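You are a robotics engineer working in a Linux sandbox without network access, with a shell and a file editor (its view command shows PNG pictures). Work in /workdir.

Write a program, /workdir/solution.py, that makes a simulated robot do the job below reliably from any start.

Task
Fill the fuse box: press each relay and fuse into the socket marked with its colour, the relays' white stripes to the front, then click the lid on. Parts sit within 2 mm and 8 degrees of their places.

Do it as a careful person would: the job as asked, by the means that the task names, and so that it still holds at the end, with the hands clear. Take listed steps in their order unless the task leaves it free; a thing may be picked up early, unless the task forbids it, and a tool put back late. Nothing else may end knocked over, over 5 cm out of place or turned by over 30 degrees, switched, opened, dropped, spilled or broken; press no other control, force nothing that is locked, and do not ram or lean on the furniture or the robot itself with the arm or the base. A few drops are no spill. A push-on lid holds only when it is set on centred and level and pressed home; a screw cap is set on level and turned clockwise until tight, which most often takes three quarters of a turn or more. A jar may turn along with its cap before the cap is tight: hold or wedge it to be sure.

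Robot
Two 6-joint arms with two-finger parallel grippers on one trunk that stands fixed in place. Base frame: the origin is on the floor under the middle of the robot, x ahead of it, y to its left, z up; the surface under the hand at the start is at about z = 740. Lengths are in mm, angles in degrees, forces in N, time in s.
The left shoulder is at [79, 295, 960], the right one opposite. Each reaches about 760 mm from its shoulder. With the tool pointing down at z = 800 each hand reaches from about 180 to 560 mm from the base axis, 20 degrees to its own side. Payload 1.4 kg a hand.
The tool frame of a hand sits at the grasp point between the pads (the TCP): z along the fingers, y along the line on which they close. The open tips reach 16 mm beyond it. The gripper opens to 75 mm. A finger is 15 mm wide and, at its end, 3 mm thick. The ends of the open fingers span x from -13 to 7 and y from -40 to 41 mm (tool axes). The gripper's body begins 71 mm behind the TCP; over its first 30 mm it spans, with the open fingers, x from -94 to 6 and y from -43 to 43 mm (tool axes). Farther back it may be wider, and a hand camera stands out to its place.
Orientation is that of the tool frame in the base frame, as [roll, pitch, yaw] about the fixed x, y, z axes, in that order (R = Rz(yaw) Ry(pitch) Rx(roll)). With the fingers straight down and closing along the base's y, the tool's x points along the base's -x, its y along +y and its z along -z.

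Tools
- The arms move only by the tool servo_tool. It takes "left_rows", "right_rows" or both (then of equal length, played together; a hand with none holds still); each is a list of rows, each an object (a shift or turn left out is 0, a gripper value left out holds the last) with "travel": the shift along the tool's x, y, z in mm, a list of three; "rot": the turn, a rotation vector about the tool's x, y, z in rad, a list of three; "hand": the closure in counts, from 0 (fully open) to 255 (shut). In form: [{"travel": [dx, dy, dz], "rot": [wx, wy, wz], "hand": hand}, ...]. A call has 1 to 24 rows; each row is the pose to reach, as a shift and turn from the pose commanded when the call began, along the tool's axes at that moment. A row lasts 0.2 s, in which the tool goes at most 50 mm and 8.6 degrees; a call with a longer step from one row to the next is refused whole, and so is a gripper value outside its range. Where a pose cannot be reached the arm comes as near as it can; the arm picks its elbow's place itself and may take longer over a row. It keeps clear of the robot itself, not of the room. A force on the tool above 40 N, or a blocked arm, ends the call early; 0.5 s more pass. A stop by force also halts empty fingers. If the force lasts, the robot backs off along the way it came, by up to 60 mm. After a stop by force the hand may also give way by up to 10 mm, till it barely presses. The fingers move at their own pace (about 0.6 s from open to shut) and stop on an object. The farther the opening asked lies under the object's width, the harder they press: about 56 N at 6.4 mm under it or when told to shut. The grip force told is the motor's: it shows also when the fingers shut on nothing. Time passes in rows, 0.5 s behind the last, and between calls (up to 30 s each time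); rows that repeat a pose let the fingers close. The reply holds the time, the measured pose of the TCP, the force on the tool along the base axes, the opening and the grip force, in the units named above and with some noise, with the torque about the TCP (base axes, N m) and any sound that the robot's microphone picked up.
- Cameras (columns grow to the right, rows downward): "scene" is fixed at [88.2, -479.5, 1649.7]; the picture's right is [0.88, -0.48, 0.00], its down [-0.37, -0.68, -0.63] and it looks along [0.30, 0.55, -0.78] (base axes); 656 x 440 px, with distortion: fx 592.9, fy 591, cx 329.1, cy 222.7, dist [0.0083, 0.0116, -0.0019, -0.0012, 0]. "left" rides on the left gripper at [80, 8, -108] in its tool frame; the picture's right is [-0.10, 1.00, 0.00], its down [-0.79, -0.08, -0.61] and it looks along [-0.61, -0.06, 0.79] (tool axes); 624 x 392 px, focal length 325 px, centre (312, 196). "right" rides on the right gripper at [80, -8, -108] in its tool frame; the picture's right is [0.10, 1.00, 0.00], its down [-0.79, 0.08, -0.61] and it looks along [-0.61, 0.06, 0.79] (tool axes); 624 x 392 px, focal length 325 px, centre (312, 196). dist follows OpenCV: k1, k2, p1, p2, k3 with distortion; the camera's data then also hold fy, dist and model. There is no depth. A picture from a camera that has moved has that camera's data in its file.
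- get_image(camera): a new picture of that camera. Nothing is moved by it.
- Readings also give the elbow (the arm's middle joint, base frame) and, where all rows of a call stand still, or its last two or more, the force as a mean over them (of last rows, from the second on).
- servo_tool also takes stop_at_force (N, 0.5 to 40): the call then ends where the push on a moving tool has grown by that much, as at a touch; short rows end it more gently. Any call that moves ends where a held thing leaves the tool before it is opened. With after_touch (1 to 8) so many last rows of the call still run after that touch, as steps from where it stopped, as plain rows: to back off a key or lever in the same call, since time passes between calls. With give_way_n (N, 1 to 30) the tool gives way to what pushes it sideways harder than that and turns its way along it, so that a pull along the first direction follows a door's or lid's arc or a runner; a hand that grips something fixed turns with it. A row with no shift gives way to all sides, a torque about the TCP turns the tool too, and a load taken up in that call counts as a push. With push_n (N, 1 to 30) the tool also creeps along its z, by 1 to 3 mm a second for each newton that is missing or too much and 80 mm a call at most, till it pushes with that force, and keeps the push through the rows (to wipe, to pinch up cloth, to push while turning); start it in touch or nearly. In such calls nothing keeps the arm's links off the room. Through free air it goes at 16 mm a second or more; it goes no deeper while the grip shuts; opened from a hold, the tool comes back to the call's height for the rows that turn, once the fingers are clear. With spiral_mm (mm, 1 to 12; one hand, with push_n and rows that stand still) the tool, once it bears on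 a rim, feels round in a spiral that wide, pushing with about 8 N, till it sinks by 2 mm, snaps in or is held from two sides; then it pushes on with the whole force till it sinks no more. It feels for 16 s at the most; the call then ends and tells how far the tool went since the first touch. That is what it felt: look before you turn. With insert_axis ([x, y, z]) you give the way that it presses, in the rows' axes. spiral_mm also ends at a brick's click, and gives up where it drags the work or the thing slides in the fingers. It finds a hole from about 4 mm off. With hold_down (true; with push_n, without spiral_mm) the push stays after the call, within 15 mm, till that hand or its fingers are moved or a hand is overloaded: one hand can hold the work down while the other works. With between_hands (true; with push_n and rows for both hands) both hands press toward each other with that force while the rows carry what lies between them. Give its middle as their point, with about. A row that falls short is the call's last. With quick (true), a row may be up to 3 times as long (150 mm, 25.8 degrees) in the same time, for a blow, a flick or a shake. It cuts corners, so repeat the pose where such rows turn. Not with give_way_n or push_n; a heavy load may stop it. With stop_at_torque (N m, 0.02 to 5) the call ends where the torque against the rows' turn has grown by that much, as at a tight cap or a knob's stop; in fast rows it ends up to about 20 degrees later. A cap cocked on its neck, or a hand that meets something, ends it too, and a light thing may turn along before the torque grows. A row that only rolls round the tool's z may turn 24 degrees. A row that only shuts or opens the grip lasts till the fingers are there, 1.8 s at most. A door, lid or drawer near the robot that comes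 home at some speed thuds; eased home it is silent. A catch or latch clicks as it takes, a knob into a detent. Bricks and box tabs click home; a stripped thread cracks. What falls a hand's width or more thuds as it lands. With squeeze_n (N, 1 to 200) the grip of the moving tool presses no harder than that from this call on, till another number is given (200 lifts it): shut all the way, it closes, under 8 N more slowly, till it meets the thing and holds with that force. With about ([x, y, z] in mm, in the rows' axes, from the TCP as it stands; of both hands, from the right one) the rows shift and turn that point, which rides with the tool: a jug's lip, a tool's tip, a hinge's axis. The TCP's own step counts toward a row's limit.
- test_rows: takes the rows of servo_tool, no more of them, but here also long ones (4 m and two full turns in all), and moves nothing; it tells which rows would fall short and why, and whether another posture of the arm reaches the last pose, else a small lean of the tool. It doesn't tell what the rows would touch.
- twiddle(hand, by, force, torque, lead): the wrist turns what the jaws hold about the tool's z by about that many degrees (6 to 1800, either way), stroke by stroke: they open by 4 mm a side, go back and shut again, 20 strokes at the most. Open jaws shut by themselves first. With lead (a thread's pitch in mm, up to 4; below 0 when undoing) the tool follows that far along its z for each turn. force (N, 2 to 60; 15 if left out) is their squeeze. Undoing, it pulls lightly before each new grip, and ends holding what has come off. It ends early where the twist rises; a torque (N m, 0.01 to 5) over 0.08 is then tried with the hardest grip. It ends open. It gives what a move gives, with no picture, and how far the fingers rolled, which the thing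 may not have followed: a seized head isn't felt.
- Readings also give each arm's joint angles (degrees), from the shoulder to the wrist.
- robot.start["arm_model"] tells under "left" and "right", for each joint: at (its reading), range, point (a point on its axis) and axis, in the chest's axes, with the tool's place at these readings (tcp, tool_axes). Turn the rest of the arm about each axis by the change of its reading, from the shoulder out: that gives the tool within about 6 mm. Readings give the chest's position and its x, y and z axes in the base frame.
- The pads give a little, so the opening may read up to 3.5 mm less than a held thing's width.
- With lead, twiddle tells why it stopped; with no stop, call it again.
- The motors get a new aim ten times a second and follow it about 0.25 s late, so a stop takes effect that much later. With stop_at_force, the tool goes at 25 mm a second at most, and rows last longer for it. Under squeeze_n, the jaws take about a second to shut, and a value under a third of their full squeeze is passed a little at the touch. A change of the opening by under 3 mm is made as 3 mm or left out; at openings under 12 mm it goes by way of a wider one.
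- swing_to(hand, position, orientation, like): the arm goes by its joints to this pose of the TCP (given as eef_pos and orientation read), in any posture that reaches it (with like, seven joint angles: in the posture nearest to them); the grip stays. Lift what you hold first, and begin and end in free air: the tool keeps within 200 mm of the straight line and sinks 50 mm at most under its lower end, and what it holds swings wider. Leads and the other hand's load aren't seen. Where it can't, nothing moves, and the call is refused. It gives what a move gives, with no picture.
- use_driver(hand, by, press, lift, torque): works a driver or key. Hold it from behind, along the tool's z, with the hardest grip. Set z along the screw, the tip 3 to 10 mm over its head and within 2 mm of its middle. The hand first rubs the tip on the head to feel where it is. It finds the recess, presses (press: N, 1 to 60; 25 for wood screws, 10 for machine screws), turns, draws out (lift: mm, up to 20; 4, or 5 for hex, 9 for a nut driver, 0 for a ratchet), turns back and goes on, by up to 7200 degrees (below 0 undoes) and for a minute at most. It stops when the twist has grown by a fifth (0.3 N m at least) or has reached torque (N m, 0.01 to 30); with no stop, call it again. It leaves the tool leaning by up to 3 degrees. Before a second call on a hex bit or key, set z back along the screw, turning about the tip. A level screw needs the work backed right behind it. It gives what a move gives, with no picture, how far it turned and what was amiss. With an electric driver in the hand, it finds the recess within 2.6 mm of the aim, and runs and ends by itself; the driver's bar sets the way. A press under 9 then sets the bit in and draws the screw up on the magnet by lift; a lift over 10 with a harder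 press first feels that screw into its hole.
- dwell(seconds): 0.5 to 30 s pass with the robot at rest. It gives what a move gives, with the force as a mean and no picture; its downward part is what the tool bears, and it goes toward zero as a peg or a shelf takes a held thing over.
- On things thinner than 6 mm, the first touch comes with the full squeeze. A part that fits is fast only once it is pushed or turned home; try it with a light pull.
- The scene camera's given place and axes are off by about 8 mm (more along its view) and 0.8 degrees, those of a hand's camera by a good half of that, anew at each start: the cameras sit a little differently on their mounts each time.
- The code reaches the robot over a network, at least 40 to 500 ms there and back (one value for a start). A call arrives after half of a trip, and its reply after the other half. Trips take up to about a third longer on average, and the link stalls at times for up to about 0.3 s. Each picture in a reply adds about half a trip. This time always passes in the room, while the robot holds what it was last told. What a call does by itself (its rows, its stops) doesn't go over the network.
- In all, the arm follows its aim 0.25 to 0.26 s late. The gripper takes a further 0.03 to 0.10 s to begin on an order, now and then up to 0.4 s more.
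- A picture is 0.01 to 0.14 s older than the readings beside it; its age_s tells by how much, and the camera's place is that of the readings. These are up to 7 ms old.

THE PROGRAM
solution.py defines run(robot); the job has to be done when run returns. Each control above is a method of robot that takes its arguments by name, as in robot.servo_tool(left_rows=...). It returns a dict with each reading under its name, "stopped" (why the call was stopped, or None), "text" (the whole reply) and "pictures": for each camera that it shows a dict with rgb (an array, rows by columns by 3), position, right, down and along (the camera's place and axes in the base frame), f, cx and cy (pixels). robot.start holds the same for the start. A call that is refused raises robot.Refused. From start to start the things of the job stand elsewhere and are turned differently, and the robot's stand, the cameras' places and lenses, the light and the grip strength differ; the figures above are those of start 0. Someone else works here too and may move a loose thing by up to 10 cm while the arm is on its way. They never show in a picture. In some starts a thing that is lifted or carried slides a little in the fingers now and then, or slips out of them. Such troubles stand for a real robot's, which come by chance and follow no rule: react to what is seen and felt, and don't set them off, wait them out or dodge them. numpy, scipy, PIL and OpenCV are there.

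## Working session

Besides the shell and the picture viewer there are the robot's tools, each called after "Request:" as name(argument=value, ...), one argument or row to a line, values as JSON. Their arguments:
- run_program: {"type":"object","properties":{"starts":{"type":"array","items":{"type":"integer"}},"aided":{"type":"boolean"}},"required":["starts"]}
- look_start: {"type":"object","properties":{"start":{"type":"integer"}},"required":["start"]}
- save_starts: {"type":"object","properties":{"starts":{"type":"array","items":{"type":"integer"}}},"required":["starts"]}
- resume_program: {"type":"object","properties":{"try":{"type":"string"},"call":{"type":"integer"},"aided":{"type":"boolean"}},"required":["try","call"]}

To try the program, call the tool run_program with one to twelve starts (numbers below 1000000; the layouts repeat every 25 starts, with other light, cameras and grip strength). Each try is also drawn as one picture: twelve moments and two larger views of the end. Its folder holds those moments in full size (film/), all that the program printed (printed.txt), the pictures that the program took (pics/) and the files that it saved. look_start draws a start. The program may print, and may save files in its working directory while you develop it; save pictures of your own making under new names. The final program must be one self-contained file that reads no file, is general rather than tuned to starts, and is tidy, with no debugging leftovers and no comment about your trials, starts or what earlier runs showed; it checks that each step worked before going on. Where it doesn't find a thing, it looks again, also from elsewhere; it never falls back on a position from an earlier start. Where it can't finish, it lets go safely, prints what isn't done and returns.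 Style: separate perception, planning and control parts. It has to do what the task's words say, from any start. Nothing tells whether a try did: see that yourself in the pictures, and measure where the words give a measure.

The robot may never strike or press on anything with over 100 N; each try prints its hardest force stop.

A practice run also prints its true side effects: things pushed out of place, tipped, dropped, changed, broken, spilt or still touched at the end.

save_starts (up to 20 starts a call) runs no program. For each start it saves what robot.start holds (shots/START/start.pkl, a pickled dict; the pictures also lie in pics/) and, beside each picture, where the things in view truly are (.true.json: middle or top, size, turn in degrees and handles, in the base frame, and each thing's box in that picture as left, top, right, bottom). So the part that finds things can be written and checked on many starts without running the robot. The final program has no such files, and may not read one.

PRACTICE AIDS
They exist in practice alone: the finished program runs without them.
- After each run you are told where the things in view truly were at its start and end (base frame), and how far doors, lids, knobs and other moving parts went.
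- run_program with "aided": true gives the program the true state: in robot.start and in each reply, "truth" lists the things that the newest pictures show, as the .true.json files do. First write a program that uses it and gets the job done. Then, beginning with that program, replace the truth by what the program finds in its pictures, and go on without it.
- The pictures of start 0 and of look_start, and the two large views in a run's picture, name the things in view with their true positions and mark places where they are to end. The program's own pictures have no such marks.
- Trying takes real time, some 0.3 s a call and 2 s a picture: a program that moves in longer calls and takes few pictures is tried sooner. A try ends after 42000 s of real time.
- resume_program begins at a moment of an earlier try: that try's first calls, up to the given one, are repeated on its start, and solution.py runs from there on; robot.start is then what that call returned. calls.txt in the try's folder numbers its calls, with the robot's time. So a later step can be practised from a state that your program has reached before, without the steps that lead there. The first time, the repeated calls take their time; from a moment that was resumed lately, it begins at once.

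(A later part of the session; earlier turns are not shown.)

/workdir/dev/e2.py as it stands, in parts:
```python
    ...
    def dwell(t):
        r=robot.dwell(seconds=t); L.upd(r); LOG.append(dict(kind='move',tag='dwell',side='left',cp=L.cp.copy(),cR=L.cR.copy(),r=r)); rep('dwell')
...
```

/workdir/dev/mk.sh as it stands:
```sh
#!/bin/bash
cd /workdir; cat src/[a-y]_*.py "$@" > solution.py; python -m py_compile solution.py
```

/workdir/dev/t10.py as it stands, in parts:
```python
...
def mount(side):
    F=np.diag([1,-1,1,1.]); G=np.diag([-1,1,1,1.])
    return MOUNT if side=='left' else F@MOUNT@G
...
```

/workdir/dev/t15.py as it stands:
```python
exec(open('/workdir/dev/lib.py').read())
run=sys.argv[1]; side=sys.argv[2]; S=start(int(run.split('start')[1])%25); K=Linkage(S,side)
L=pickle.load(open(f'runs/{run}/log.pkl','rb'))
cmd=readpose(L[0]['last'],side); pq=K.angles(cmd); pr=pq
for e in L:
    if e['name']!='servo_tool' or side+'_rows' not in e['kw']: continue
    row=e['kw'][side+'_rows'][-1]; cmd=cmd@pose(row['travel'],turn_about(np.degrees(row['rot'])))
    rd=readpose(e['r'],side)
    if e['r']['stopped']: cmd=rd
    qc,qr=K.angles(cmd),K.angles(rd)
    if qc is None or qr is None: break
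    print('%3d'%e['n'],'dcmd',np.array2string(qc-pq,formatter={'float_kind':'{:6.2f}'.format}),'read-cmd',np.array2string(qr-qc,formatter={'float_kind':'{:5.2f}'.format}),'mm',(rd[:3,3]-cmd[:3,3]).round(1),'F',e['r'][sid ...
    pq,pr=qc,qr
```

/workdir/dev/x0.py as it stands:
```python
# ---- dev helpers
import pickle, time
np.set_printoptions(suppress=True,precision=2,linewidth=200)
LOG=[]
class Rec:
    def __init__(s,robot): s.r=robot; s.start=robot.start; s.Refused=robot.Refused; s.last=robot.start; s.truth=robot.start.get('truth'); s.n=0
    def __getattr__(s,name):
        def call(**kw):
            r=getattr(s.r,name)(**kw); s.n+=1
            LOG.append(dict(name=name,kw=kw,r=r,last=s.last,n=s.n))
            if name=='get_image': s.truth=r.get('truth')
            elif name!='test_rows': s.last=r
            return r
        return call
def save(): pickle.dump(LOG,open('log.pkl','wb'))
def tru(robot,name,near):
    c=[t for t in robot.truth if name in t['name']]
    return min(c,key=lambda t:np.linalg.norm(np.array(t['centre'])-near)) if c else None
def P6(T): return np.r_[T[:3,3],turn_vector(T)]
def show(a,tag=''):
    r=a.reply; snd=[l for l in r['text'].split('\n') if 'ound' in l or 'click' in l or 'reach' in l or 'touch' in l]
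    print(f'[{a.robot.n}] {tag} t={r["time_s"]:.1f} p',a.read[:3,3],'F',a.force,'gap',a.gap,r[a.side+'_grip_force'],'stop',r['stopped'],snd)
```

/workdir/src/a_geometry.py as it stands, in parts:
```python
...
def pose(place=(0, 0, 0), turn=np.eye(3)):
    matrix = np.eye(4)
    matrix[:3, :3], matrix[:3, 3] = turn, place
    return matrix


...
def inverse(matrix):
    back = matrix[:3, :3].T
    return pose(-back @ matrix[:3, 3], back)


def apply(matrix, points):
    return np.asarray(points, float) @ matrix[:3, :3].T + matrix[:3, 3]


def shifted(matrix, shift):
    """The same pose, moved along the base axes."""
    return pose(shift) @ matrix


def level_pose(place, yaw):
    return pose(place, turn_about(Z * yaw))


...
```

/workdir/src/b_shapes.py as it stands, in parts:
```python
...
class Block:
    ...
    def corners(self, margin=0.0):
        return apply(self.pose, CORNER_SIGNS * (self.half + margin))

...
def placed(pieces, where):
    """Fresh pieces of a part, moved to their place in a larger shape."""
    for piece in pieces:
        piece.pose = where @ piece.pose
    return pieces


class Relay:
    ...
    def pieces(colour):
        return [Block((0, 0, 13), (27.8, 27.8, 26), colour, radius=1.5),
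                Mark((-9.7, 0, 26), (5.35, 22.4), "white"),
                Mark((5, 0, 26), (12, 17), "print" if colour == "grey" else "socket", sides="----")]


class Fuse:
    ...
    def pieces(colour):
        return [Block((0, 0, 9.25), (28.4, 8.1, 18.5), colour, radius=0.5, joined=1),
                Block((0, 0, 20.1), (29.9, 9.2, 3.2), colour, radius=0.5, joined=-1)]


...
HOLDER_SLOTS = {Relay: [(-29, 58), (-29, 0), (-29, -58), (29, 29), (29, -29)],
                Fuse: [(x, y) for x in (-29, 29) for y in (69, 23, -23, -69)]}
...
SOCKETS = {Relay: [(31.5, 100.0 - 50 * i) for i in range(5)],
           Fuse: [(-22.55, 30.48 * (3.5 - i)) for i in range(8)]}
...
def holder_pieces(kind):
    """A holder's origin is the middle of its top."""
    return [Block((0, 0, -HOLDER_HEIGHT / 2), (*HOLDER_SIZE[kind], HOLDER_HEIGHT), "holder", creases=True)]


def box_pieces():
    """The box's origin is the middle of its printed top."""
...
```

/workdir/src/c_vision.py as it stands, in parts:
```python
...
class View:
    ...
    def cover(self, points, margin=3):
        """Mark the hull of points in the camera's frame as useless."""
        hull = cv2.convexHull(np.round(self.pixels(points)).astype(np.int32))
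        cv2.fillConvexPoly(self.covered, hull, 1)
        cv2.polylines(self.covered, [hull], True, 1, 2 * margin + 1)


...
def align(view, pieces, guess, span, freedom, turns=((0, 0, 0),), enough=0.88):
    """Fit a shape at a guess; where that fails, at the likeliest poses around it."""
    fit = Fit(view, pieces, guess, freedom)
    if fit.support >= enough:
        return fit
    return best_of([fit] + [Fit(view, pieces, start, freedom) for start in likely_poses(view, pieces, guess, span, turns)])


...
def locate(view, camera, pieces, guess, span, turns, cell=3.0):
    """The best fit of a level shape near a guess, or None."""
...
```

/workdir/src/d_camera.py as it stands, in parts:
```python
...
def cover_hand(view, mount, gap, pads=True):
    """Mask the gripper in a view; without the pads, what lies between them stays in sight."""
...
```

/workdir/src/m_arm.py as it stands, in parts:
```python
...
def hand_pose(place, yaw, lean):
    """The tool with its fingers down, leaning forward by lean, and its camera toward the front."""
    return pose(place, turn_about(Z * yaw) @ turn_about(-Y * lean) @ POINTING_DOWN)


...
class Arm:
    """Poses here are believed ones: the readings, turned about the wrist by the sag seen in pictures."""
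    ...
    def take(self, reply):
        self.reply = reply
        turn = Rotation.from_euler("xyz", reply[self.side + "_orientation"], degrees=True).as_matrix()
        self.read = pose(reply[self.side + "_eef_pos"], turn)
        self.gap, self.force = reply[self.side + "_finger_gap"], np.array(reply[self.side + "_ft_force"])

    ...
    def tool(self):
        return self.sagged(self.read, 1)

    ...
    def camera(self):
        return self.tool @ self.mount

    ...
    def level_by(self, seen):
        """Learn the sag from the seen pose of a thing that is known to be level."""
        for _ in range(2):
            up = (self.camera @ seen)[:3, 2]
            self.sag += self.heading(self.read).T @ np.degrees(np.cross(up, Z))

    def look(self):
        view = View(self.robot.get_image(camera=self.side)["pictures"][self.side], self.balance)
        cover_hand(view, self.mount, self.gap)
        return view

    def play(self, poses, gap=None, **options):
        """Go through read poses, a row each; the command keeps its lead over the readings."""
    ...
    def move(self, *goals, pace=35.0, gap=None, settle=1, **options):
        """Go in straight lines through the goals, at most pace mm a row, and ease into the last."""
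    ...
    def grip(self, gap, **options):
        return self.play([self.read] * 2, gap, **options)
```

```bash
cd /workdir; cat > dev/x1.py <<'E'
COL={Relay:['grey','grey','black','purple','black'],Fuse:['yellow','yellow','green','green','orange','orange','red','blue']}
def holder_shape(kind,skip=()):
    P=holder_pieces(kind)
    for i,((x,y),c) in enumerate(zip(HOLDER_SLOTS[kind],COL[kind])):
        if i not in skip: P+=placed(kind.pieces(c),pose((x,y,0)))
    return P
def see(a,P,guess,span=0,v=None):
    v=v or a.look()
    f=locate(v,a.camera,P,guess,span,np.arange(-42,43,7)) if span else align(v,P,inverse(a.camera)@guess,(14,14,14),(8,8,8,2,2,2))
    assert f.support>.6,f.support
    a.level_by(f.seen); W=a.camera@f.seen
    print('   see',P6(W),'sup %.2f'%f.support,f.count,'sag',a.sag)
    return W,v
def inhand(a,v,kind,colour,guess):
    cover_hand(v,a.mount,a.gap,pads=False)
    f=align(v,kind.pieces(colour),inverse(a.mount)@guess,(6,0,6),(1.5,1,1.5,1,3,1),enough=.8)
    G=a.mount@f.seen
    print('   inhand vs guess',P6(inverse(guess)@G),'sup %.2f'%f.support,f.count,'sd',np.sqrt(np.diag(np.linalg.inv(f.information))))
    cover_hand(v,a.mount,a.gap)
    for b in kind.pieces(colour)[:1]: v.cover(apply(f.seen,np.r_[b.corners(),b.corners()*(.8,.8,1)-Z*12]))
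    return G
def show(a,tag=''):
    r=a.reply; x=[l for l in r['text'].split('\n') if not l.startswith(('left_','right_','chest','time_s','left joints','right joints','stops so'))]
    print(f'[{a.robot.n}] {tag} t={r["time_s"]:.1f} p',a.read[:3,3],'F',a.force,'gap',a.gap,x)
def pick(a,kind,H,slot,done,lean):
    colour=COL[kind][slot]
    grasp=hand_pose((0,0,kind.height-(5 if kind is Relay else 2)),0,lean)
    at=lambda: H@pose((*HOLDER_SLOTS[kind][slot],0))@grasp
    a.move(shifted(a.tool,Z*30),shifted(at(),Z*70),gap=kind.width+16); show(a)
    H,v=see(a,holder_shape(kind,done),H)
    a.move(shifted(at(),Z*28)); show(a)
    H,v=see(a,holder_shape(kind,done),H)
    a.move(at(),pace=12); show(a,'down')
    G=inverse(a.tool)@H@pose((*HOLDER_SLOTS[kind][slot],0))
    a.grip(0); show(a,'shut')
    G[1,3]=0
    a.move(shifted(a.tool,Z*25),pace=8); show(a,'up'); done.append(slot)
    v=a.look(); G=inhand(a,v,kind,colour,G)
    return H,G
def trials(a,kind,box,H,slots,socks,lean,bsag):
    robot=a.robot; done=[]; P=box_pieces(); hsag=a.sag.copy()
    for n,(slot,sock) in enumerate(zip(slots,socks)):
        colour=COL[kind][slot]; a.sag=hsag
        H,G=pick(a,kind,H,slot,done,lean); hsag=a.sag.copy(); a.sag=bsag
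        S=lambda h,dx=0,dy=0: box@pose((SOCKETS[kind][sock][0]+dx,SOCKETS[kind][sock][1]+dy,h))@inverse(G)
        rel=lambda: P6(inverse(box@pose((*SOCKETS[kind][sock],0)))@a.tool@G)
        def settle(h,dx,dy):
            for k in range(4):
                a.move(S(h,dx,dy),pace=6); r=rel()
                if np.hypot(r[0]-dx,r[1]-dy)<.6: break
            print('  at',r,'tries',k+1)
        a.move(shifted(a.tool,Z*40),S(70),S(45)); show(a)
        v=a.look(); G=inhand(a,v,kind,colour,G); box,v=see(a,P,box,v=v)
        a.move(S(20)); v=a.look(); G=inhand(a,v,kind,colour,G); box,v=see(a,P,box,v=v); bsag=a.sag.copy()
        if n==0:
            for dx,dy in ((2,0),(-2,0),(0,2),(0,-2),(3.5,0),(0,3.5),(0,0)):
                settle(15,dx,dy); a.move(S(7,dx,dy),pace=3); show(a,f'try {dx} {dy}'); print('   rel',rel())
                v=a.look(); print('   truth',tru(robot,kind.name,a.tool[:3,3])['centre'])
                if dx or dy: a.move(S(18,dx,dy),pace=6)
            a.grip(kind.width+14); show(a,'released'); a.move(shifted(a.tool,Z*30),pace=10); v=a.look(); print(tru(robot,kind.name,a.tool[:3,3]))
            a.move(S(8),pace=10); a.grip(0); show(a,'again'); a.move(shifted(a.tool,Z*15),pace=6); show(a)
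            v=a.look(); G=inhand(a,v,kind,colour,G); box,v=see(a,P,box,v=v)
        off=[(0,0),(2.5,-2),(-3,2)][n]
        settle(15,*off)
        a.play([a.read]*2,push_n=25,spiral_mm=5,insert_axis=(a.tool[:3,:3].T@-Z).tolist()); show(a,'spiral'); print('   rel',rel())
        v=a.look(); print(tru(robot,kind.name,a.tool[:3,3]))
        a.move(shifted(a.tool,Z*4),gap=kind.width+14); show(a,'open')
        a.move(shifted(a.tool,Z*45),pace=12); show(a); v=a.look(); print(tru(robot,kind.name,a.tool[:3,3]))
        P+=placed(kind.pieces(colour),pose((*SOCKETS[kind][sock],0)))
        box,v=see(a,P,box,v=v)
def run(robot):
    robot=Rec(robot)
    try:
        a=Arm(robot,'left'); kind=Relay
        a.move(hand_pose((400,230,930),0,0)); show(a)
        box,v=see(a,box_pieces(),level_pose((525,50,776),0),110); bsag=a.sag.copy()
        a.move(hand_pose((400,330,930),0,0)); show(a)
        H,v=see(a,holder_shape(kind),level_pose((420,300,760),0),200)
        trials(a,kind,box,H,(2,0),(1,0),20,bsag)
        a.move(shifted(a.tool,Z*40),hand_pose((330,330,950),0,0))
        a=Arm(robot,'right'); kind=Fuse
        a.move(hand_pose((400,-20,930),0,10)); show(a)
        box,v=see(a,box_pieces(),level_pose((525,50,776),0),110); bsag=a.sag.copy()
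        a.move(hand_pose((400,-200,930),0,0)); show(a)
        H,v=see(a,holder_shape(kind),level_pose((480,-200,760),0),200)
        trials(a,kind,box,H,(2,4,0),(7,6,5),28,bsag)
    finally: save()
E
dev/mk.sh dev/x0.py dev/x1.py
```

```text
(no output)
```

Request:
run_program(
  starts=[0],
  aided=true,
)

```text
start 0: the program ran to its end; ended at 398 s after 205 calls; force stops 0; side effects: none; picture: runs/009_start0/film.png
truly, at the start (base frame, mm): grey relay middle [420.0, 422.0, 767.0], turned -66.0 degrees; black relay middle [444.0, 369.0, 767.0], turned -66.0 degrees; purple relay middle [461.0, 472.0, 767.0], turned -66.0 degrees; black relay middle [485.0, 419.0, 767.0], turned -66.0 degrees; grey relay middle [397.0, 475.0, 767.0], turned -66.0 degrees; orange fuse middle [537.0, -113.0, 765.0], turned -89.0 degrees; yellow fuse middle [479.0, -114.0, 765.0], turned -89.0 degrees; blue fuse middle [538.0, -251.0, 765.0], turned -89.0 degrees; green fuse middle [480.0, -206.0, 765.0], turned -89.0 degrees; red fuse middle [538.0, -205.0, 765.0], turned -89.0 degrees; yellow fuse middle [479.0, -160.0, 765.0], turned -89.0 degrees; orange fuse middle [537.0, -159.0, 765.0], turned -89.0 degrees; green fuse middle [480.0, -252.0, 765.0], turned -89.0 degrees; fuse box lid middle [620.0, 428.0, 773.0], turned -93.0 degrees; relay holder middle [447.0, 434.0, 750.0], turned -66.0 degrees; scrap tray middle [405.0, -670.0, 754.0], turned -90.0 degrees
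truly, at the end (base frame, mm): grey relay middle [420.0, 422.0, 767.0], turned -66.0 degrees; black relay middle [555.0, 170.0, 795.0], turned -90.0 degrees; purple relay middle [461.0, 472.0, 767.0], turned -66.0 degrees; black relay middle [485.0, 419.0, 767.0], turned -66.0 degrees; grey relay middle [556.0, 220.0, 795.0], turned -90.0 degrees; orange fuse middle [498.0, 44.0, 781.0], turned -90.0 degrees; yellow fuse middle [511.0, 70.0, 780.0], turned 92.0 degrees; blue fuse middle [538.0, -251.0, 765.0], turned -89.0 degrees; green fuse middle [476.0, -65.0, 744.0], turned -61.0 degrees; red fuse middle [538.0, -205.0, 765.0], turned -89.0 degrees; yellow fuse middle [479.0, -160.0, 765.0], turned -89.0 degrees; orange fuse middle [537.0, -159.0, 765.0], turned -89.0 degrees; green fuse middle [480.0, -252.0, 765.0], turned -89.0 degrees; fuse box lid middle [620.0, 428.0, 773.0], turned -93.0 degrees; relay holder middle [447.0, 434.0, 750.0], turned -66.0 degrees; fuse holder middle [508.0, -182.0, 750.0], turned -89.0 degrees
ard: snap', 'stopped in row 2 (right hand): it sank and bears again, or is held from two sides; the commanded pose is now the measured one']
   rel [ 2.31 -2.31 -1.55 -0.41  0.2  -0.24]
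{'name': 'orange fuse', 'centre': [498.0, 44.0, 781.0], 'size': [9.0, 30.0, 34.0], 'yaw': -90.0, 'tilt': 0, 'foot_top_z': [764.0, 798.0]}
[184] open t=349.7 p [497.6  50.3 800.4] F [-3.5 -3.1  0.7] gap 22.9 []
[185]  t=352.0 p [498.6  50.4 844.3] F [-3.6 -1.9 -0.2] gap 22.9 []
{'name': 'orange fuse', 'centre': [498.0, 44.0, 781.0], 'size': [9.0, 30.0, 34.0], 'yaw': -90.0, 'tilt': 0, 'foot_top_z': [764.0, 798.0]}
   see [515.87 120.94 780.69   0.     0.    -2.56] sup 0.93 946 sag [0.46 2.69 0.  ]
[187]  t=355.3 p [ 478.  -104.3  853.5] F [3.  2.2 0.6] gap 25.7 []
   see [ 499.61 -182.19  762.91    0.      0.     -1.81] sup 0.96 337 sag [0.18 2.17 0.  ]
[189]  t=358.1 p [ 478.6 -109.4  815.1] F [-3.2 -1.3  0.2] gap 25.7 []
   see [ 499.41 -180.98  761.77   -0.     -0.     -1.82] sup 0.92 387 sag [0.31 2.11 0.  ]
[191] down t=360.8 p [ 478.9 -108.1  784.6] F [0.1 0.5 2.3] gap 25.7 []
[192] shut t=362.3 p [ 478.9 -108.1  784.6] F [-0.7 -0.3  2. ] gap 7.8 []
[193] up t=364.5 p [ 479.2 -108.5  806. ] F [ 1.4  0.7 -1.1] gap 7.8 []
   inhand vs guess [-0.04 -0.23 -0.31  0.12 -0.23  0.21] sup 0.86 19 sd [1.2  0.18 0.97 0.9  2.78 0.78]
[195]  t=368.2 p [498.6  83.1 852.5] F [-6.3 -6.1  0.1] gap 7.8 []
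   inhand vs guess [ 0.02  0.02 -0.03  0.07  0.01  0.13] sup 0.86 19 sd [1.2  0.2  0.98 0.91 2.78 0.84]
   see [514.74 122.25 780.82  -0.    -0.    -2.65] sup 0.92 989 sag [0.48 2.54 0.  ]
   inhand vs guess [-0.09 -0.09  0.02 -0.06 -0.04 -0.01] sup 0.86 19 sd [1.2  0.18 0.97 0.9  2.78 0.8 ]
   see [512.94 123.15 781.89  -0.    -0.    -2.38] sup 0.90 903 sag [0.56 2.78 0.  ]
  at [-3.16  1.48 12.56  0.06  0.02 -0.24] tries 2
[201] spiral t=392.5 p [496.3  81.6 815. ] F [3.  6.2 9.6] gap 7.8 ['the right tool went since the first touch: [1.2, -0.9, 0.3]']
   rel [ 1.03 -0.79  9.12  3.36 -1.89 -0.4 ]
{'name': 'yellow fuse', 'centre': [498.0, 76.0, 793.0], 'size': [9.0, 30.0, 34.0], 'yaw': -90.0, 'tilt': 4, 'foot_top_z': [776.0, 811.0]}
[203] open t=394.8 p [490.6  71.1 809.9] F [-5.  -4.4  0.7] gap 22.9 []
[204]  t=397.1 p [489.2  70.9 852.2] F [5.5 6.2 0.5] gap 22.9 []
{'name': 'orange fuse', 'centre': [498.0, 44.0, 781.0], 'size': [9.0, 30.0, 34.0], 'yaw': -90.0, 'tilt': 0, 'foot_top_z': [764.0, 798.0]}
   see [514.26 121.3  781.22   0.     0.    -2.48] sup 0.85 889 sag [0.46 2.71 0.  ]
```

```bash
cd /workdir; cut -c1-260 runs/009_start0/printed.txt | grep -v "   see"
```

```text
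[1]  t=2.2 p [400.4 230.  929.8] F [-4.   0.4 -0.8] gap 75.0 []
[3]  t=5.5 p [408.  331.6 928.7] F [1.7 1.2 1.4] gap 75.0 []
[5]  t=9.5 p [446.  368.2 854.2] F [-4.5 -1.6 -0.5] gap 44.0 []
[7]  t=12.2 p [443.9 372.5 815.3] F [-1.2  0.5  1.4] gap 44.0 []
[9] down t=14.9 p [444.7 372.7 785.5] F [-0.8 -1.   1.4] gap 44.0 []
[10] shut t=16.4 p [444.8 373.1 785.2] F [2.5 0.9 1.7] gap 27.0 []
[11] up t=18.8 p [444.8 374.  808.5] F [ 1.6  0.  -3. ] gap 27.0 []
   inhand vs guess [-0.26  0.12  0.29 -0.    0.24  0.13] sup 0.98 93 sd [0.41 0.21 0.3  0.51 0.35 0.63]
[13]  t=22.7 p [549.1 162.7 847.3] F [0.4 0.1 1.2] gap 27.0 []
   inhand vs guess [ 0.01  0.06 -0.07  0.14  0.18 -0.  ] sup 1.00 94 sd [0.38 0.2  0.27 0.5  0.34 0.62]
   inhand vs guess [-0.19  0.06  0.16  0.05 -0.06  0.1 ] sup 0.98 93 sd [0.4  0.22 0.29 0.51 0.33 0.63]
  at [ 2.5   0.01 16.18  0.1  -0.13  0.07] tries 3
[20] try 2 0 t=33.4 p [556.4 166.2 812.5] F [ 4.7 -2.   7.8] gap 27.0 []
   rel [ 1.21  0.61 10.72  0.2   0.07  0.2 ]
   truth [554.0, 171.0, 795.0]
  at [ 0.88 -0.18 18.03 -0.27 -0.33  0.02] tries 4
[27] try -2 0 t=45.1 p [552.1 165.7 812.3] F [ 3.3 -2.3  9.3] gap 27.0 []
   rel [-3.11 -0.09 10.54 -0.09  0.17 -0.  ]
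   truth [550.0, 171.0, 795.0]
  at [ 0.24  2.25 15.08  0.18 -0.13  0.1 ] tries 2
[32] try 0 2 t=53.0 p [555.  169.3 812.3] F [-7.   1.4  6.1] gap 27.0 []
   rel [-0.35  3.51 10.56 -0.03  0.27 -0.17]
   truth [552.0, 173.0, 795.0]
  at [ 0.36 -2.18 14.98  0.12 -0.13  0.06] tries 3
[38] try 0 -2 t=62.6 p [554.4 163.7 812.1] F [-0.4  0.1  2.3] gap 27.0 []
   rel [-0.76 -1.95 10.34  0.03  0.17  0.13]
   truth [552.0, 170.0, 794.0]
  at [ 6.1  -0.74 15.53 -0.   -0.33 -0.07] tries 4
[45] try 3.5 0 t=74.0 p [558.5 165.8 812.6] F [ 0.2 -0.3  7.2] gap 27.0 []
   rel [ 3.32  0.25 10.82  0.18  0.07 -0.1 ]
   truth [556.0, 171.0, 795.0]
  at [ 0.22  3.69 14.42 -0.1   0.07  0.2 ] tries 2
[50] try 0 3.5 t=81.9 p [556.1 167.6 813.2] F [-5.4  1.4  1.7] gap 27.0 []
   rel [ 0.99  1.85 11.35 -0.12 -0.23 -0.2 ]
   truth [554.0, 174.0, 795.0]
  at [ 0.46  0.02 17.7  -0.02 -0.03 -0.37] tries 1
[54] try 0 0 t=88.4 p [553.8 165.5 812.2] F [-6.   2.   6.5] gap 27.0 []
   rel [-1.45 -0.22 10.46 -0.    0.27 -0.17]
   truth [552.0, 173.0, 795.0]
[56] released t=90.3 p [553.1 165.7 809. ] F [-4.4  2.4  0.4] gap 41.9 []
{'name': 'black relay', 'centre': [552.0, 172.0, 795.0], 'size': [28.0, 28.0, 38.0], 'yaw': -90.0, 'tilt': 0, 'foot_top_z': [776.0, 814.0]}
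[60] again t=96.5 p [555.6 165.5 813.4] F [ 3.5 -1.4  0.9] gap 27.0 []
[61]  t=98.6 p [555.6 166.2 824.7] F [-0.1  1.1 -2. ] gap 27.0 []
   inhand vs guess [-1.16  0.08  0.38  0.27  0.08 -0.29] sup 0.93 87 sd [0.43 0.23 0.3  0.54 0.34 0.65]
  at [ 0.11  0.55 15.79  0.   -0.02  0.21] tries 2
[65] spiral t=120.7 p [557.5 160.4 811.5] F [ 4.3  1.3 13.9] gap 27.0 ['the left tool went since the first touch: [0.9, -1.0, 0.2]']
   rel [ 1.93 -3.28  8.56  1.23 -0.71 -0.23]
{'name': 'black relay', 'centre': [555.0, 169.0, 795.0], 'size': [28.0, 28.0, 38.0], 'yaw': -90.0, 'tilt': 1, 'foot_top_z': [776.0, 814.0]}
[67] open t=123.0 p [556.7 156.5 810. ] F [-1.6  1.8  0.9] gap 42.2 []
[68]  t=125.3 p [557.1 155.7 853.9] F [-0.1  0.7 -1.3] gap 42.2 []
{'name': 'black relay', 'centre': [555.0, 170.0, 795.0], 'size': [28.0, 28.0, 38.0], 'yaw': -90.0, 'tilt': 0, 'foot_top_z': [776.0, 813.0]}
[70]  t=129.8 p [394.9 481.4 855.9] F [0.9 0.  0.8] gap 45.0 []
[72]  t=132.3 p [396.6 483.2 815.9] F [-0.3  0.4  2.2] gap 45.0 []
[74] down t=135.0 p [396.9 483.5 786.3] F [-0.7  0.   1.5] gap 45.0 []
[75] shut t=136.6 p [396.4 484.1 785.6] F [-3.5 -0.8  0.2] gap 27.0 []
[76] up t=138.9 p [395.2 484.  807.8] F [ 0.1  0.2 -3. ] gap 27.0 []
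   inhand vs guess [ 1.49  0.01  1.2  -0.01  0.17 -0.04] sup 0.99 92 sd [0.39 0.22 0.28 0.52 0.32 0.64]
[78]  t=143.2 p [554.5 214.3 849.1] F [-8.   1.   0.7] gap 27.0 []
   inhand vs guess [ 0.94 -0.11 -0.53 -0.08 -0.16 -0.25] sup 0.96 88 sd [0.44 0.25 0.31 0.54 0.33 0.64]
   inhand vs guess [-0.31 -0.14  0.16 -0.32  0.07  0.2 ] sup 0.95 87 sd [0.45 0.24 0.32 0.55 0.35 0.66]
  at [ 2.31 -2.51 15.32 -0.05  0.06  0.09] tries 1
[83] spiral t=166.7 p [556.1 212.6 810.7] F [ 0.8  2.  11.3] gap 27.0 ['the left tool went since the first touch: [0.4, -0.9, 0.1]']
   rel [ 2.94 -4.59  9.44  0.98 -1.44 -0.02]
{'name': 'grey relay', 'centre': [555.0, 219.0, 795.0], 'size': [28.0, 28.0, 38.0], 'yaw': -90.0, 'tilt': 2, 'foot_top_z': [775.0, 814.0]}
[85] open t=168.9 p [551.7 211.4 807.8] F [-1.2  1.   0.7] gap 41.9 []
[86]  t=171.2 p [551.5 210.7 849.5] F [-0.6  1.1 -2.2] gap 41.9 []
{'name': 'grey relay', 'centre': [556.0, 220.0, 795.0], 'size': [28.0, 28.0, 38.0], 'yaw': -90.0, 'tilt': 0, 'foot_top_z': [776.0, 813.0]}
[89]  t=179.9 p [399.3 -19.5 931.5] F [-4.9 -4.2 -2.3] gap 75.0 []
[91]  t=183.8 p [ 408.4 -202.6  928.4] F [4.3 1.8 1.4] gap 75.0 []
[93]  t=187.8 p [ 476.2 -204.8  853.8] F [-1.6 -1.3  0.9] gap 25.4 []
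[95]  t=190.6 p [ 481.9 -204.1  810.5] F [-3.2 -0.2  1.3] gap 25.4 []
[97] down t=193.3 p [ 481.9 -203.8  782.2] F [0.5 0.4 2.4] gap 25.4 []
[98] shut t=194.8 p [ 481.5 -203.8  781.7] F [2.8 1.  2.7] gap 7.8 []
[99] up t=197.1 p [ 482.3 -203.6  804.8] F [-0.1  1.8 -3.3] gap 7.8 []
   inhand vs guess [ 0.6  -0.2   0.07 -0.01  2.48  0.13] sup 1.00 20 sd [1.24 0.19 0.61 0.93 1.37 0.83]
[101]  t=201.0 p [496.1  16.1 848.9] F [-1.2 -1.   1.2] gap 7.8 []
   inhand vs guess [ 0.05 -0.07  0.   -0.    0.01  0.01] sup 0.84 16 sd [1.24 0.2  0.93 0.93 2.77 0.85]
   inhand vs guess [ 0.17 -0.   -0.15  0.12 -0.07  0.2 ] sup 0.85 17 sd [1.25 0.2  0.94 0.94 2.77 0.83]
  at [ 2.35 -0.02 12.13 -0.08  0.02 -0.16] tries 2
[107] try 2 0 t=209.5 p [497.8  21.6 812.6] F [1.8 2.2 4.8] gap 7.8 []
   rel [ 2.33 -0.51 10.94 -0.07  0.13 -0.16]
   truth [499.0, 14.0, 793.0]
  at [ 0.89  2.85 19.16  0.4  -0.3  -0.24] tries 4
[114] try -2 0 t=221.3 p [494.5  21.9 810.6] F [-0.9 -0.6  4.9] gap 7.8 []
   rel [-0.75 -0.4   8.9  -0.1  -0.39 -0.25]
   truth [497.0, 13.0, 791.0]
  at [ 1.25  2.42 16.28  0.25 -0.19 -0.05] tries 4
[121] try 0 2 t=232.7 p [495.4  24.  812.9] F [3.  2.3 7.6] gap 7.8 []
   rel [-0.06  1.83 11.2   0.17 -0.08 -0.  ]
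   truth [497.0, 16.0, 793.0]
  at [-0.14 -1.78 15.27  0.28 -0.06  0.35] tries 4
[128] try 0 -2 t=243.9 p [495.5  20.6 813.4] F [ 0.2 -0.7  1.4] gap 7.8 []
   rel [ 0.24 -1.55 11.68  0.09 -0.27  0.05]
   truth [498.0, 12.0, 793.0]
  at [ 2.68 -0.35 13.86 -0.24  0.23 -0.06] tries 4
[135] try 3.5 0 t=255.2 p [498.7  21.7 812.9] F [-2.6 -2.1  3.4] gap 7.8 []
   rel [ 3.29 -0.31 11.2   0.09 -0.08 -0.15]
   truth [500.0, 14.0, 793.0]
  at [-0.52  3.14 15.35 -0.    0.21 -0.11] tries 4
[142] try 0 3.5 t=266.5 p [495.7  24.9 812.7] F [-5.5 -4.3  5. ] gap 7.8 []
   rel [ 0.29  2.7  10.99  0.07 -0.29 -0.05]
   truth [497.0, 17.0, 793.0]
  at [ 0.04 -0.59 14.93  0.01  0.13 -0.01] tries 4
[149] try 0 0 t=277.8 p [495.2  23.1 812.9] F [-0.7 -0.6  6. ] gap 7.8 []
   rel [-0.1   0.87 11.19 -0.01 -0.38  0.01]
   truth [497.0, 16.0, 793.0]
[151] released t=279.8 p [494.9  22.5 810.6] F [-4.8 -3.6  0.7] gap 22.9 []
{'name': 'green fuse', 'centre': [476.0, -65.0, 744.0], 'size': [9.0, 30.0, 34.0], 'yaw': -61.0, 'tilt': 90, 'foot_top_z': [740.0, 749.0]}
[155] again t=286.1 p [495.6  22.5 814.1] F [1.1 0.6 0.4] gap 0.0 []
[156]  t=288.2 p [495.5  22.7 825. ] F [ 0.2  0.7 -1.7] gap 0.0 []
   inhand vs guess [ 0.  0.  0.  0.  0. -0.] sup 0.00 0 sd [1.5 1.  1.5 1.  3.  1. ]
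  at [-0.74 -0.07 13.99  0.08  0.03  0.12] tries 4
[162] spiral t=314.5 p [498.3  18.  797.5] F [-2.6  5.3 10.1] gap 0.0 ['the right tool went since the first touch: [0.5, -0.5, 0.1]']
   rel [ 1.44 -1.83 -5.37  1.53  1.16  0.79]
{'name': 'green fuse', 'centre': [476.0, -65.0, 744.0], 'size': [9.0, 30.0, 34.0], 'yaw': -61.0, 'tilt': 90, 'foot_top_z': [740.0, 749.0]}
[164] open t=316.8 p [504.2  13.9 798.8] F [3.1 2.9 2.8] gap 22.9 []
[165]  t=319.1 p [504.4  12.  839.2] F [-0.3  0.1 -2.7] gap 22.9 []
{'name': 'green fuse', 'centre': [476.0, -65.0, 744.0], 'size': [9.0, 30.0, 34.0], 'yaw': -61.0, 'tilt': 90, 'foot_top_z': [740.0, 749.0]}
[167]  t=322.1 p [ 541.2 -114.5  854.6] F [6.1 3.2 0.1] gap 26.0 []
[169]  t=324.6 p [ 539.5 -109.3  815.6] F [2.1 0.1 1. ] gap 26.0 []
[171] down t=327.3 p [ 536.5 -104.8  783.7] F [ 1.  -0.5  1.6] gap 26.0 []
[172] shut t=328.8 p [ 536.4 -105.   783. ] F [2.1 0.9 1.8] gap 7.8 []
[173] up t=331.1 p [ 536.9 -104.3  805. ] F [ 0.7 -0.5 -2.7] gap 7.8 []
   inhand vs guess [ 0.57 -0.2   0.62  0.1   0.78  0.17] sup 0.84 16 sd [1.22 0.21 0.88 0.93 2.49 0.88]
[175]  t=334.6 p [496.2  51.5 851. ] F [1.  1.3 0.9] gap 7.8 []
   inhand vs guess [-0.21 -0.07  0.05 -0.09  0.02 -0.15] sup 0.84 16 sd [1.23 0.22 0.95 0.94 2.78 0.88]
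   inhand vs guess [-0.06  0.08  0.11 -0.04  0.06 -0.04] sup 0.83 15 sd [1.23 0.22 0.95 0.95 2.78 0.89]
  at [ 2.94 -1.89 13.97 -0.16 -0.2  -0.09] tries 3
[182] spiral t=347.5 p [497.2  50.6 800. ] F [-4.6 -2.8  3.1] gap 7.8 ['the right tool went since the first touch: [-0.9, 0.4, -11.4]', 'heard: snap', 'stopped in row 2 (right hand): it sank and bears again, or is held from two sides; the commanded pose is now
   rel [ 2.31 -2.31 -1.55 -0.41  0.2  -0.24]
{'name': 'orange fuse', 'centre': [498.0, 44.0, 781.0], 'size': [9.0, 30.0, 34.0], 'yaw': -90.0, 'tilt': 0, 'foot_top_z': [764.0, 798.0]}
[184] open t=349.7 p [497.6  50.3 800.4] F [-3.5 -3.1  0.7] gap 22.9 []
[185]  t=352.0 p [498.6  50.4 844.3] F [-3.6 -1.9 -0.2] gap 22.9 []
{'name': 'orange fuse', 'centre': [498.0, 44.0, 781.0], 'size': [9.0, 30.0, 34.0], 'yaw': -90.0, 'tilt': 0, 'foot_top_z': [764.0, 798.0]}
[187]  t=355.3 p [ 478.  -104.3  853.5] F [3.  2.2 0.6] gap 25.7 []
[189]  t=358.1 p [ 478.6 -109.4  815.1] F [-3.2 -1.3  0.2] gap 25.7 []
[191] down t=360.8 p [ 478.9 -108.1  784.6] F [0.1 0.5 2.3] gap 25.7 []
[192] shut t=362.3 p [ 478.9 -108.1  784.6] F [-0.7 -0.3  2. ] gap 7.8 []
[193] up t=364.5 p [ 479.2 -108.5  806. ] F [ 1.4  0.7 -1.1] gap 7.8 []
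   inhand vs guess [-0.04 -0.23 -0.31  0.12 -0.23  0.21] sup 0.86 19 sd [1.2  0.18 0.97 0.9  2.78 0.78]
[195]  t=368.2 p [498.6  83.1 852.5] F [-6.3 -6.1  0.1] gap 7.8 []
   inhand vs guess [ 0.02  0.02 -0.03  0.07  0.01  0.13] sup 0.86 19 sd [1.2  0.2  0.98 0.91 2.78 0.84]
   inhand vs guess [-0.09 -0.09  0.02 -0.06 -0.04 -0.01] sup 0.86 19 sd [1.2  0.18 0.97 0.9  2.78 0.8 ]
  at [-3.16  1.48 12.56  0.06  0.02 -0.24] tries 2
[201] spiral t=392.5 p [496.3  81.6 815. ] F [3.  6.2 9.6] gap 7.8 ['the right tool went since the first touch: [1.2, -0.9, 0.3]']
   rel [ 1.03 -0.79  9.12  3.36 -1.89 -0.4 ]
{'name': 'yellow fuse', 'centre': [498.0, 76.0, 793.0], 'size': [9.0, 30.0, 34.0], 'yaw': -90.0, 'tilt': 4, 'foot_top_z': [776.0, 811.0]}
[203] open t=394.8 p [490.6  71.1 809.9] F [-5.  -4.4  0.7] gap 22.9 []
[204]  t=397.1 p [489.2  70.9 852.2] F [5.5 6.2 0.5] gap 22.9 []
{'name': 'orange fuse', 'centre': [498.0, 44.0, 781.0], 'size': [9.0, 30.0, 34.0], 'yaw': -90.0, 'tilt': 0, 'foot_top_z': [764.0, 798.0]}
```

```bash
cd /workdir; python dev/t15.py 009_start0 right | sed -n 8,62p
```

```text
101 dcmd [ 25.01  19.74 -44.87  28.98  12.86  22.23] read-cmd [ 0.06 -0.27  0.26  0.04 -0.36 -0.18] mm [-1.6  0.5  0.8] F [-1.2, -1.0, 1.2]
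103 dcmd [  0.32   2.04   2.90  -5.41   0.42   1.12] read-cmd [-0.01 -0.08 -0.02  0.36 -0.20 -0.23] mm [-1.2 -0.5  0.2] F [-1.9, -2.3, 1.4]
105 dcmd [  0.21   0.71  -0.30  -0.52  -0.08   0.21] read-cmd [ 0.04 -0.14 -0.06  0.68 -0.15 -0.19] mm [-2.1 -0.8  0.7] F [-3.8, -3.2, 0.5]
106 dcmd [ -0.04   0.05   0.06  -0.33  -0.05  -0.04] read-cmd [ 0.04  0.26 -0.14  0.48 -0.06 -0.05] mm [-1.7 -0.8 -2.2] F [3.1, 2.4, -0.7]
107 dcmd [  0.00   0.26   0.75  -1.14  -0.10  -0.13] read-cmd [-0.03  0.07 -0.78  1.49 -0.05  0.05] mm [-1.4 -1.3  1.7] F [1.8, 2.2, 4.8]
109 dcmd [  0.07  -0.74  -0.25   0.81  -0.01  -0.10] read-cmd [ 0.09  0.27  0.18  0.22  0.11  0.12] mm [-2.2 -1.1 -3.7] F [4.2, 4.1, -1.5]
110 dcmd [  0.19  -0.65   0.57   0.29  -0.03   0.23] read-cmd [-0.03  0.21  0.09  0.03  0.15 -0.10] mm [-0.4 -1.4 -2.4] F [4.4, 3.9, -1.0]
111 dcmd [  0.12   0.07   0.08   0.19  -0.05   0.22] read-cmd [ 0.04 -0.16  0.70 -0.32  0.15 -0.25] mm [-1.6 -1.6 -1.9] F [3.1, 3.2, -1.0]
112 dcmd [ -0.07   0.37  -0.62   0.36   0.00   0.15] read-cmd [ 0.04 -0.48  1.44 -0.84  0.16 -0.36] mm [-2.4 -2.4 -2.4] F [1.6, 0.3, -1.1]
113 dcmd [ -0.00   0.32  -0.75   0.52  -0.01   0.12] read-cmd [ 0.04 -0.24  0.12 -0.16  0.16 -0.09] mm [0.5 0.2 1.8] F [-4.9, -4.1, 0.5]
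114 dcmd [  0.01   0.41   2.03  -2.04  -0.00  -0.27] read-cmd [ 0.04 -0.39  0.04 -0.11  0.57  0.02] mm [ 1.7 -0.2  3.7] F [-0.9, -0.6, 4.9]
116 dcmd [ -0.02  -0.74  -0.89   1.81  -0.41  -0.12] read-cmd [ 0.04  0.26 -0.01 -0.31  0.53  0.00] mm [ 1.1 -0.5 -1.7] F [-0.1, 0.0, -2.1]
117 dcmd [  0.02   0.29  -0.98   0.30   0.06   0.04] read-cmd [ 0.06 -0.16  0.73 -0.28  0.41 -0.02] mm [-1.5 -2.  -1.9] F [3.0, 2.8, 0.6]
118 dcmd [ -0.02   0.43  -0.75  -0.02   0.12   0.02] read-cmd [ 0.05  0.12 -0.41  0.23  0.30  0.01] mm [0.9 0.3 1.1] F [-4.7, -4.5, 2.1]
119 dcmd [  0.01  -0.28   1.14  -0.52   0.11  -0.04] read-cmd [ 0.08 -0.12  0.54 -0.26  0.21  0.04] mm [-1.3 -0.9 -1.4] F [5.3, 4.6, -1.4]
120 dcmd [ -0.02   0.23  -0.95   0.49   0.09  -0.02] read-cmd [-0.00 -0.23  0.51 -0.43  0.14  0.03] mm [-0.1 -0.6 -0.1] F [-3.7, -3.6, -0.3]
121 dcmd [  0.08   0.74   0.75  -1.18   0.07   0.01] read-cmd [-0.04 -0.78  0.57 -0.12  0.07  0.02] mm [-0.1 -0.8  4.1] F [3.0, 2.3, 7.6]
123 dcmd [  0.03  -0.32  -1.06   1.56   0.07   0.00] read-cmd [ 0.13 -0.28  0.35 -0.40  0.19 -0.01] mm [-0.1  0.8  1.2] F [-5.1, -4.6, 0.3]
124 dcmd [ -0.50  -0.97   1.83  -0.96  -0.25  -0.30] read-cmd [ 0.20  0.09  0.18 -0.24  0.41  0.28] mm [-0.6  0.6 -1.2] F [4.8, 5.5, -0.8]
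125 dcmd [ -0.08  -0.36   0.15  -0.15  -0.23  -0.29] read-cmd [ 0.03  0.50 -0.62  0.63  0.13  0.41] mm [-0.3 -0.1 -1.8] F [-0.1, 0.3, -2.0]
126 dcmd [  0.17  -0.41   0.81  -0.88   0.28  -0.13] read-cmd [ 0.01  0.16  0.20  0.08 -0.17  0.13] mm [-1.7 -0.5 -2.7] F [5.4, 5.7, -1.4]
127 dcmd [  0.02   0.33  -0.82   0.55   0.30   0.28] read-cmd [-0.04 -0.17  0.80 -0.54 -0.48 -0.20] mm [-1.9 -0.4 -2.4] F [-1.9, -0.3, -1.7]
128 dcmd [  0.05   0.98   0.09  -0.72   0.31   0.32] read-cmd [ 0.02 -0.70  0.77 -0.26 -0.37 -0.24] mm [-1.8  0.   2.3] F [0.2, -0.7, 1.4]
130 dcmd [ -0.06  -0.36  -0.93   1.57  -0.11   0.05] read-cmd [ 0.10 -0.23  0.26 -0.36 -0.09 -0.22] mm [-0.2  1.2  1.1] F [-3.3, -2.7, 0.8]
131 dcmd [ -0.18   0.74  -1.03   0.39  -0.31  -0.12] read-cmd [ 0.17 -0.74  1.16 -0.96  0.10 -0.23] mm [-1.2  0.6  1.6] F [-4.2, -4.2, -0.1]
132 dcmd [ -0.07   0.51  -0.92   0.62  -0.19   0.01] read-cmd [ 0.07 -0.33  0.40 -0.52  0.15 -0.19] mm [0.5 0.6 1.6] F [-5.6, -4.3, 0.5]
133 dcmd [  0.10  -0.42   0.78  -0.45  -0.05  -0.04] read-cmd [-0.02  0.04  0.13 -0.04  0.15 -0.20] mm [-0.2 -1.1 -0.9] F [3.3, 4.1, -0.8]
134 dcmd [  0.09  -0.36   0.26  -0.49   0.00   0.02] read-cmd [ 0.03  0.27 -0.13  0.35  0.21 -0.10] mm [-0.9 -1.3 -2.1] F [0.9, 0.0, -2.6]
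135 dcmd [ -0.04   0.42   0.93  -1.72  -0.06  -0.10] read-cmd [ 0.02 -0.26 -0.11  0.81  0.25  0.04] mm [-1.2 -1.7  2.1] F [-2.6, -2.1, 3.4]
137 dcmd [  0.00  -0.38  -0.93   1.37  -0.04  -0.15] read-cmd [ 0.01  0.03  0.33 -0.41  0.28  0.12] mm [ 0.3 -0.7 -1.4] F [-2.1, -1.1, -0.6]
138 dcmd [  0.58  -0.05  -0.21   0.93   0.19   0.48] read-cmd [ 0.03  0.02  0.48 -0.55  0.09 -0.28] mm [-0.3 -0.5 -2.1] F [3.0, 1.9, -1.5]
139 dcmd [ -0.02   0.01  -0.16   0.14   0.19   0.40] read-cmd [-0.00  0.02  0.06 -0.22 -0.05 -0.42] mm [ 0.3  0.1 -0.3] F [-2.6, -2.5, -0.5]
140 dcmd [  0.03   0.00   0.42  -0.33   0.14   0.14] read-cmd [ 0.01 -0.03 -0.02  0.14 -0.13 -0.24] mm [-0.5 -0.1  0.1] F [2.8, 1.2, 0.2]
141 dcmd [ -0.01   0.05   0.09  -0.36   0.08  -0.18] read-cmd [-0.03 -0.03 -0.17  0.50 -0.23 -0.10] mm [-1.  -0.4  0.5] F [-2.8, -3.5, 0.2]
142 dcmd [  0.03   0.66   0.82  -1.69   0.10  -0.14] read-cmd [-0.06 -0.71  0.24  0.49 -0.10 -0.15] mm [-0.9 -1.2  4.5] F [-5.5, -4.3, 5.0]
144 dcmd [  0.03  -0.24  -1.32   1.84  -0.13   0.05] read-cmd [-0.00 -0.57  0.90 -0.97  0.07 -0.19] mm [0.6 0.  1.6] F [-3.7, -3.9, -0.3]
145 dcmd [ -0.35  -0.51   0.77   0.31  -0.28  -0.26] read-cmd [ 0.11  0.06 -0.07  0.06  0.20  0.09] mm [-0.3  0.4 -0.1] F [1.0, 1.7, -0.2]
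146 dcmd [ -0.11  -0.63   0.96  -1.02  -0.14  -0.27] read-cmd [ 0.04  0.02  0.21  0.16  0.09  0.08] mm [-1.5 -1.  -1.5] F [5.5, 6.1, -0.5]
147 dcmd [  0.07   0.04  -0.28  -0.10   0.12   0.00] read-cmd [ 0.01  0.12 -0.20  0.44  0.03  0.14] mm [-0.8 -0.5 -0.6] F [2.5, 2.0, 0.6]
148 dcmd [  0.03  -0.10   0.41  -0.28   0.06  -0.06] read-cmd [-0.07  0.12 -0.21  0.53 -0.09  0.10] mm [-0.7 -1.1 -0.7] F [3.1, 3.4, 0.0]
149 dcmd [  0.09   0.68   0.67  -1.42   0.11   0.04] read-cmd [ 0.11 -0.38 -0.18  0.74  0.22  0.16] mm [-1.  -0.2  3.6] F [-0.7, -0.6, 6.0]
151 dcmd [  0.00   0.00   0.00   0.00   0.00   0.00] read-cmd [ 0.07 -0.11 -0.21  0.76  0.20  0.15] mm [-1.3 -0.8  1.3] F [-4.8, -3.6, 0.7]
152 dcmd [ -0.01  -2.30  -2.86   5.15  -0.00  -0.01] read-cmd [ 0.07  0.36 -0.14  0.06  0.18  0.08] mm [-0.3 -0.1 -2.5] F [-0.1, 0.3, -3.2]
154 dcmd [ -0.12   1.95   2.73  -4.53  -0.26   0.04] read-cmd [ 0.06  0.00 -0.44  0.62  0.19  0.13] mm [-0.1  0.   1.7] F [-5.9, -4.4, 0.6]
155 dcmd [  0.00   0.00   0.00   0.00   0.00   0.00] read-cmd [ 0.07 -0.01 -0.46  0.66  0.19  0.14] mm [-0.2  0.1  1.9] F [1.1, 0.6, 0.4]
156 dcmd [ -0.00  -1.18  -1.38   2.56  -0.00  -0.00] read-cmd [ 0.09  0.31 -0.08 -0.07  0.16  0.07] mm [-0.3  0.4 -2.2] F [0.2, 0.7, -1.7]
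158 dcmd [ -0.24   0.38   1.02  -1.45  -0.02  -0.07] read-cmd [ 0.10  0.08 -0.20  0.54  0.26  0.19] mm [-1.1 -0.5 -0.2] F [-3.8, -3.0, 0.4]
159 dcmd [ -0.01   0.23   0.11  -0.60  -0.10  -0.12] read-cmd [ 0.07 -0.02 -0.25  0.50  0.15  0.11] mm [-0.6 -0.1  1. ] F [2.0, 1.5, 1.4]
160 dcmd [  0.03   0.10   0.05   0.03   0.11   0.07] read-cmd [-0.02 -0.04 -0.34  0.44  0.06  0.08] mm [ 0.3 -0.1  1.7] F [-1.2, 1.4, 3.0]
161 dcmd [  0.09   0.01   0.10   0.06   0.09   0.03] read-cmd [-0.00 -0.16  0.13  0.04 -0.06  0.01] mm [-0.4 -0.2  0.7] F [-1.1, -1.0, 1.0]
162 dcmd [  0.00   0.00   0.00   0.00   0.00   0.00] read-cmd [-1.05  1.27  1.95 -3.63 -2.42 -0.88] mm [  2.2  -2.7 -18.6] F [-2.6, 5.3, 10.1]
164 dcmd [  0.01  -0.31  -0.37   0.69   0.01   0.01] read-cmd [-1.43  1.57  2.39 -5.04 -1.29 -1.15] mm [  8.2  -6.9 -21.3] F [3.1, 2.9, 2.8]
165 dcmd [  0.06  -2.63  -5.72   8.37   0.03   0.06] read-cmd [-1.61  1.40  3.47 -5.29 -1.14 -1.23] mm [  8.3  -9.5 -25.9] F [-0.3, 0.1, -2.7]
167 dcmd [-15.14  -8.23  10.74  -3.98  -7.81 -14.58] read-cmd [-1.54  2.17  2.01 -4.09 -0.47 -1.40] mm [  7.2 -11.4 -24.7] F [6.1, 3.2, 0.1]
169 dcmd [  0.57   2.35   5.94  -8.59  -0.41   0.71] read-cmd [-1.68  2.52  0.84 -3.50 -0.54 -1.77] mm [  8.4 -12.3 -21.8] F [2.1, 0.1, 1.0]
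```

```bash
cd /workdir
python - <<'E'
s=open('/workdir/dev/x1.py').read()
open('/workdir/dev/x1h.py','w').write(s[:s.index('def trials')])
E
cat > dev/x2.py <<'E'
def run(robot):
    robot=Rec(robot)
    try:
        a=Arm(robot,'right'); P=box_pieces()
        a.move(hand_pose((400,-20,930),0,10),gap=9)
        box,v=see(a,P,level_pose((525,50,776),0),110)
        T=box@hand_pose((-22,-76,40),0,28)
        a.move(shifted(T,Z*30)); box,v=see(a,P,box)
        off=[np.zeros(3)]; rd0=None
        def rel(tag,pic=True):
            nonlocal rd0
            c=''
            if pic:
                v=a.look(); f=align(v,P,inverse(a.camera)@box,(14,14,14),(8,8,8,2,2,2)); tt=inverse(f.seen)@inverse(a.mount); c=apply(tt,(0,0,30))
            p=apply(inverse(box)@a.tool,(0,0,30))
            if rd0 is None: rd0=(p,c)
            print(f'[{robot.n}] {tag:10s} t={a.reply["time_s"]:.1f} cmd',off[0],'read',p-rd0[0],'cam',c-rd0[1] if pic else '','F',a.force)
        def rows(ds):
            a.play([shifted(a.read,np.array(d,float)) for d in ds]); off[0]=off[0]+ds[-1]
        rows([(0,0,-5*i) for i in range(1,7)]); off[0]=np.zeros(3); rel('arrive')
        for i in range(5): rows([(0,0,0)]); rel('still',i%2==0)
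        a.take(robot.dwell(seconds=4)); rel('dwell')
        for ax in (X,-X,Y,-Y):
            for i in range(6): rows([ax]); rel('step')
        for i in range(3): rows([(0,0,0)]); rel('still',i%2==0)
        for d in (X*2,-X*2,Y*2,-Y*2,X,Y,-X,-Y):
            rows([d*k/6+Z*z for k,z in zip((1,2,3,4,5,6,6,6,6,6,6,6),(4,8,12,15,15,15,12,9,6,3,1,0))]); rel('hop')
        for d in (X*2,-X*2,Y*2,-Y*2,X,Y,-X,-Y):
            rows([d+r*np.array([np.cos(k*1.57),np.sin(k*1.57),0]) for k,r in enumerate(np.linspace(5,0,13))]); rel('swirl')
    finally: save()
E
dev/mk.sh dev/x0.py dev/x1h.py dev/x2.py
```

```text
(no output)
```

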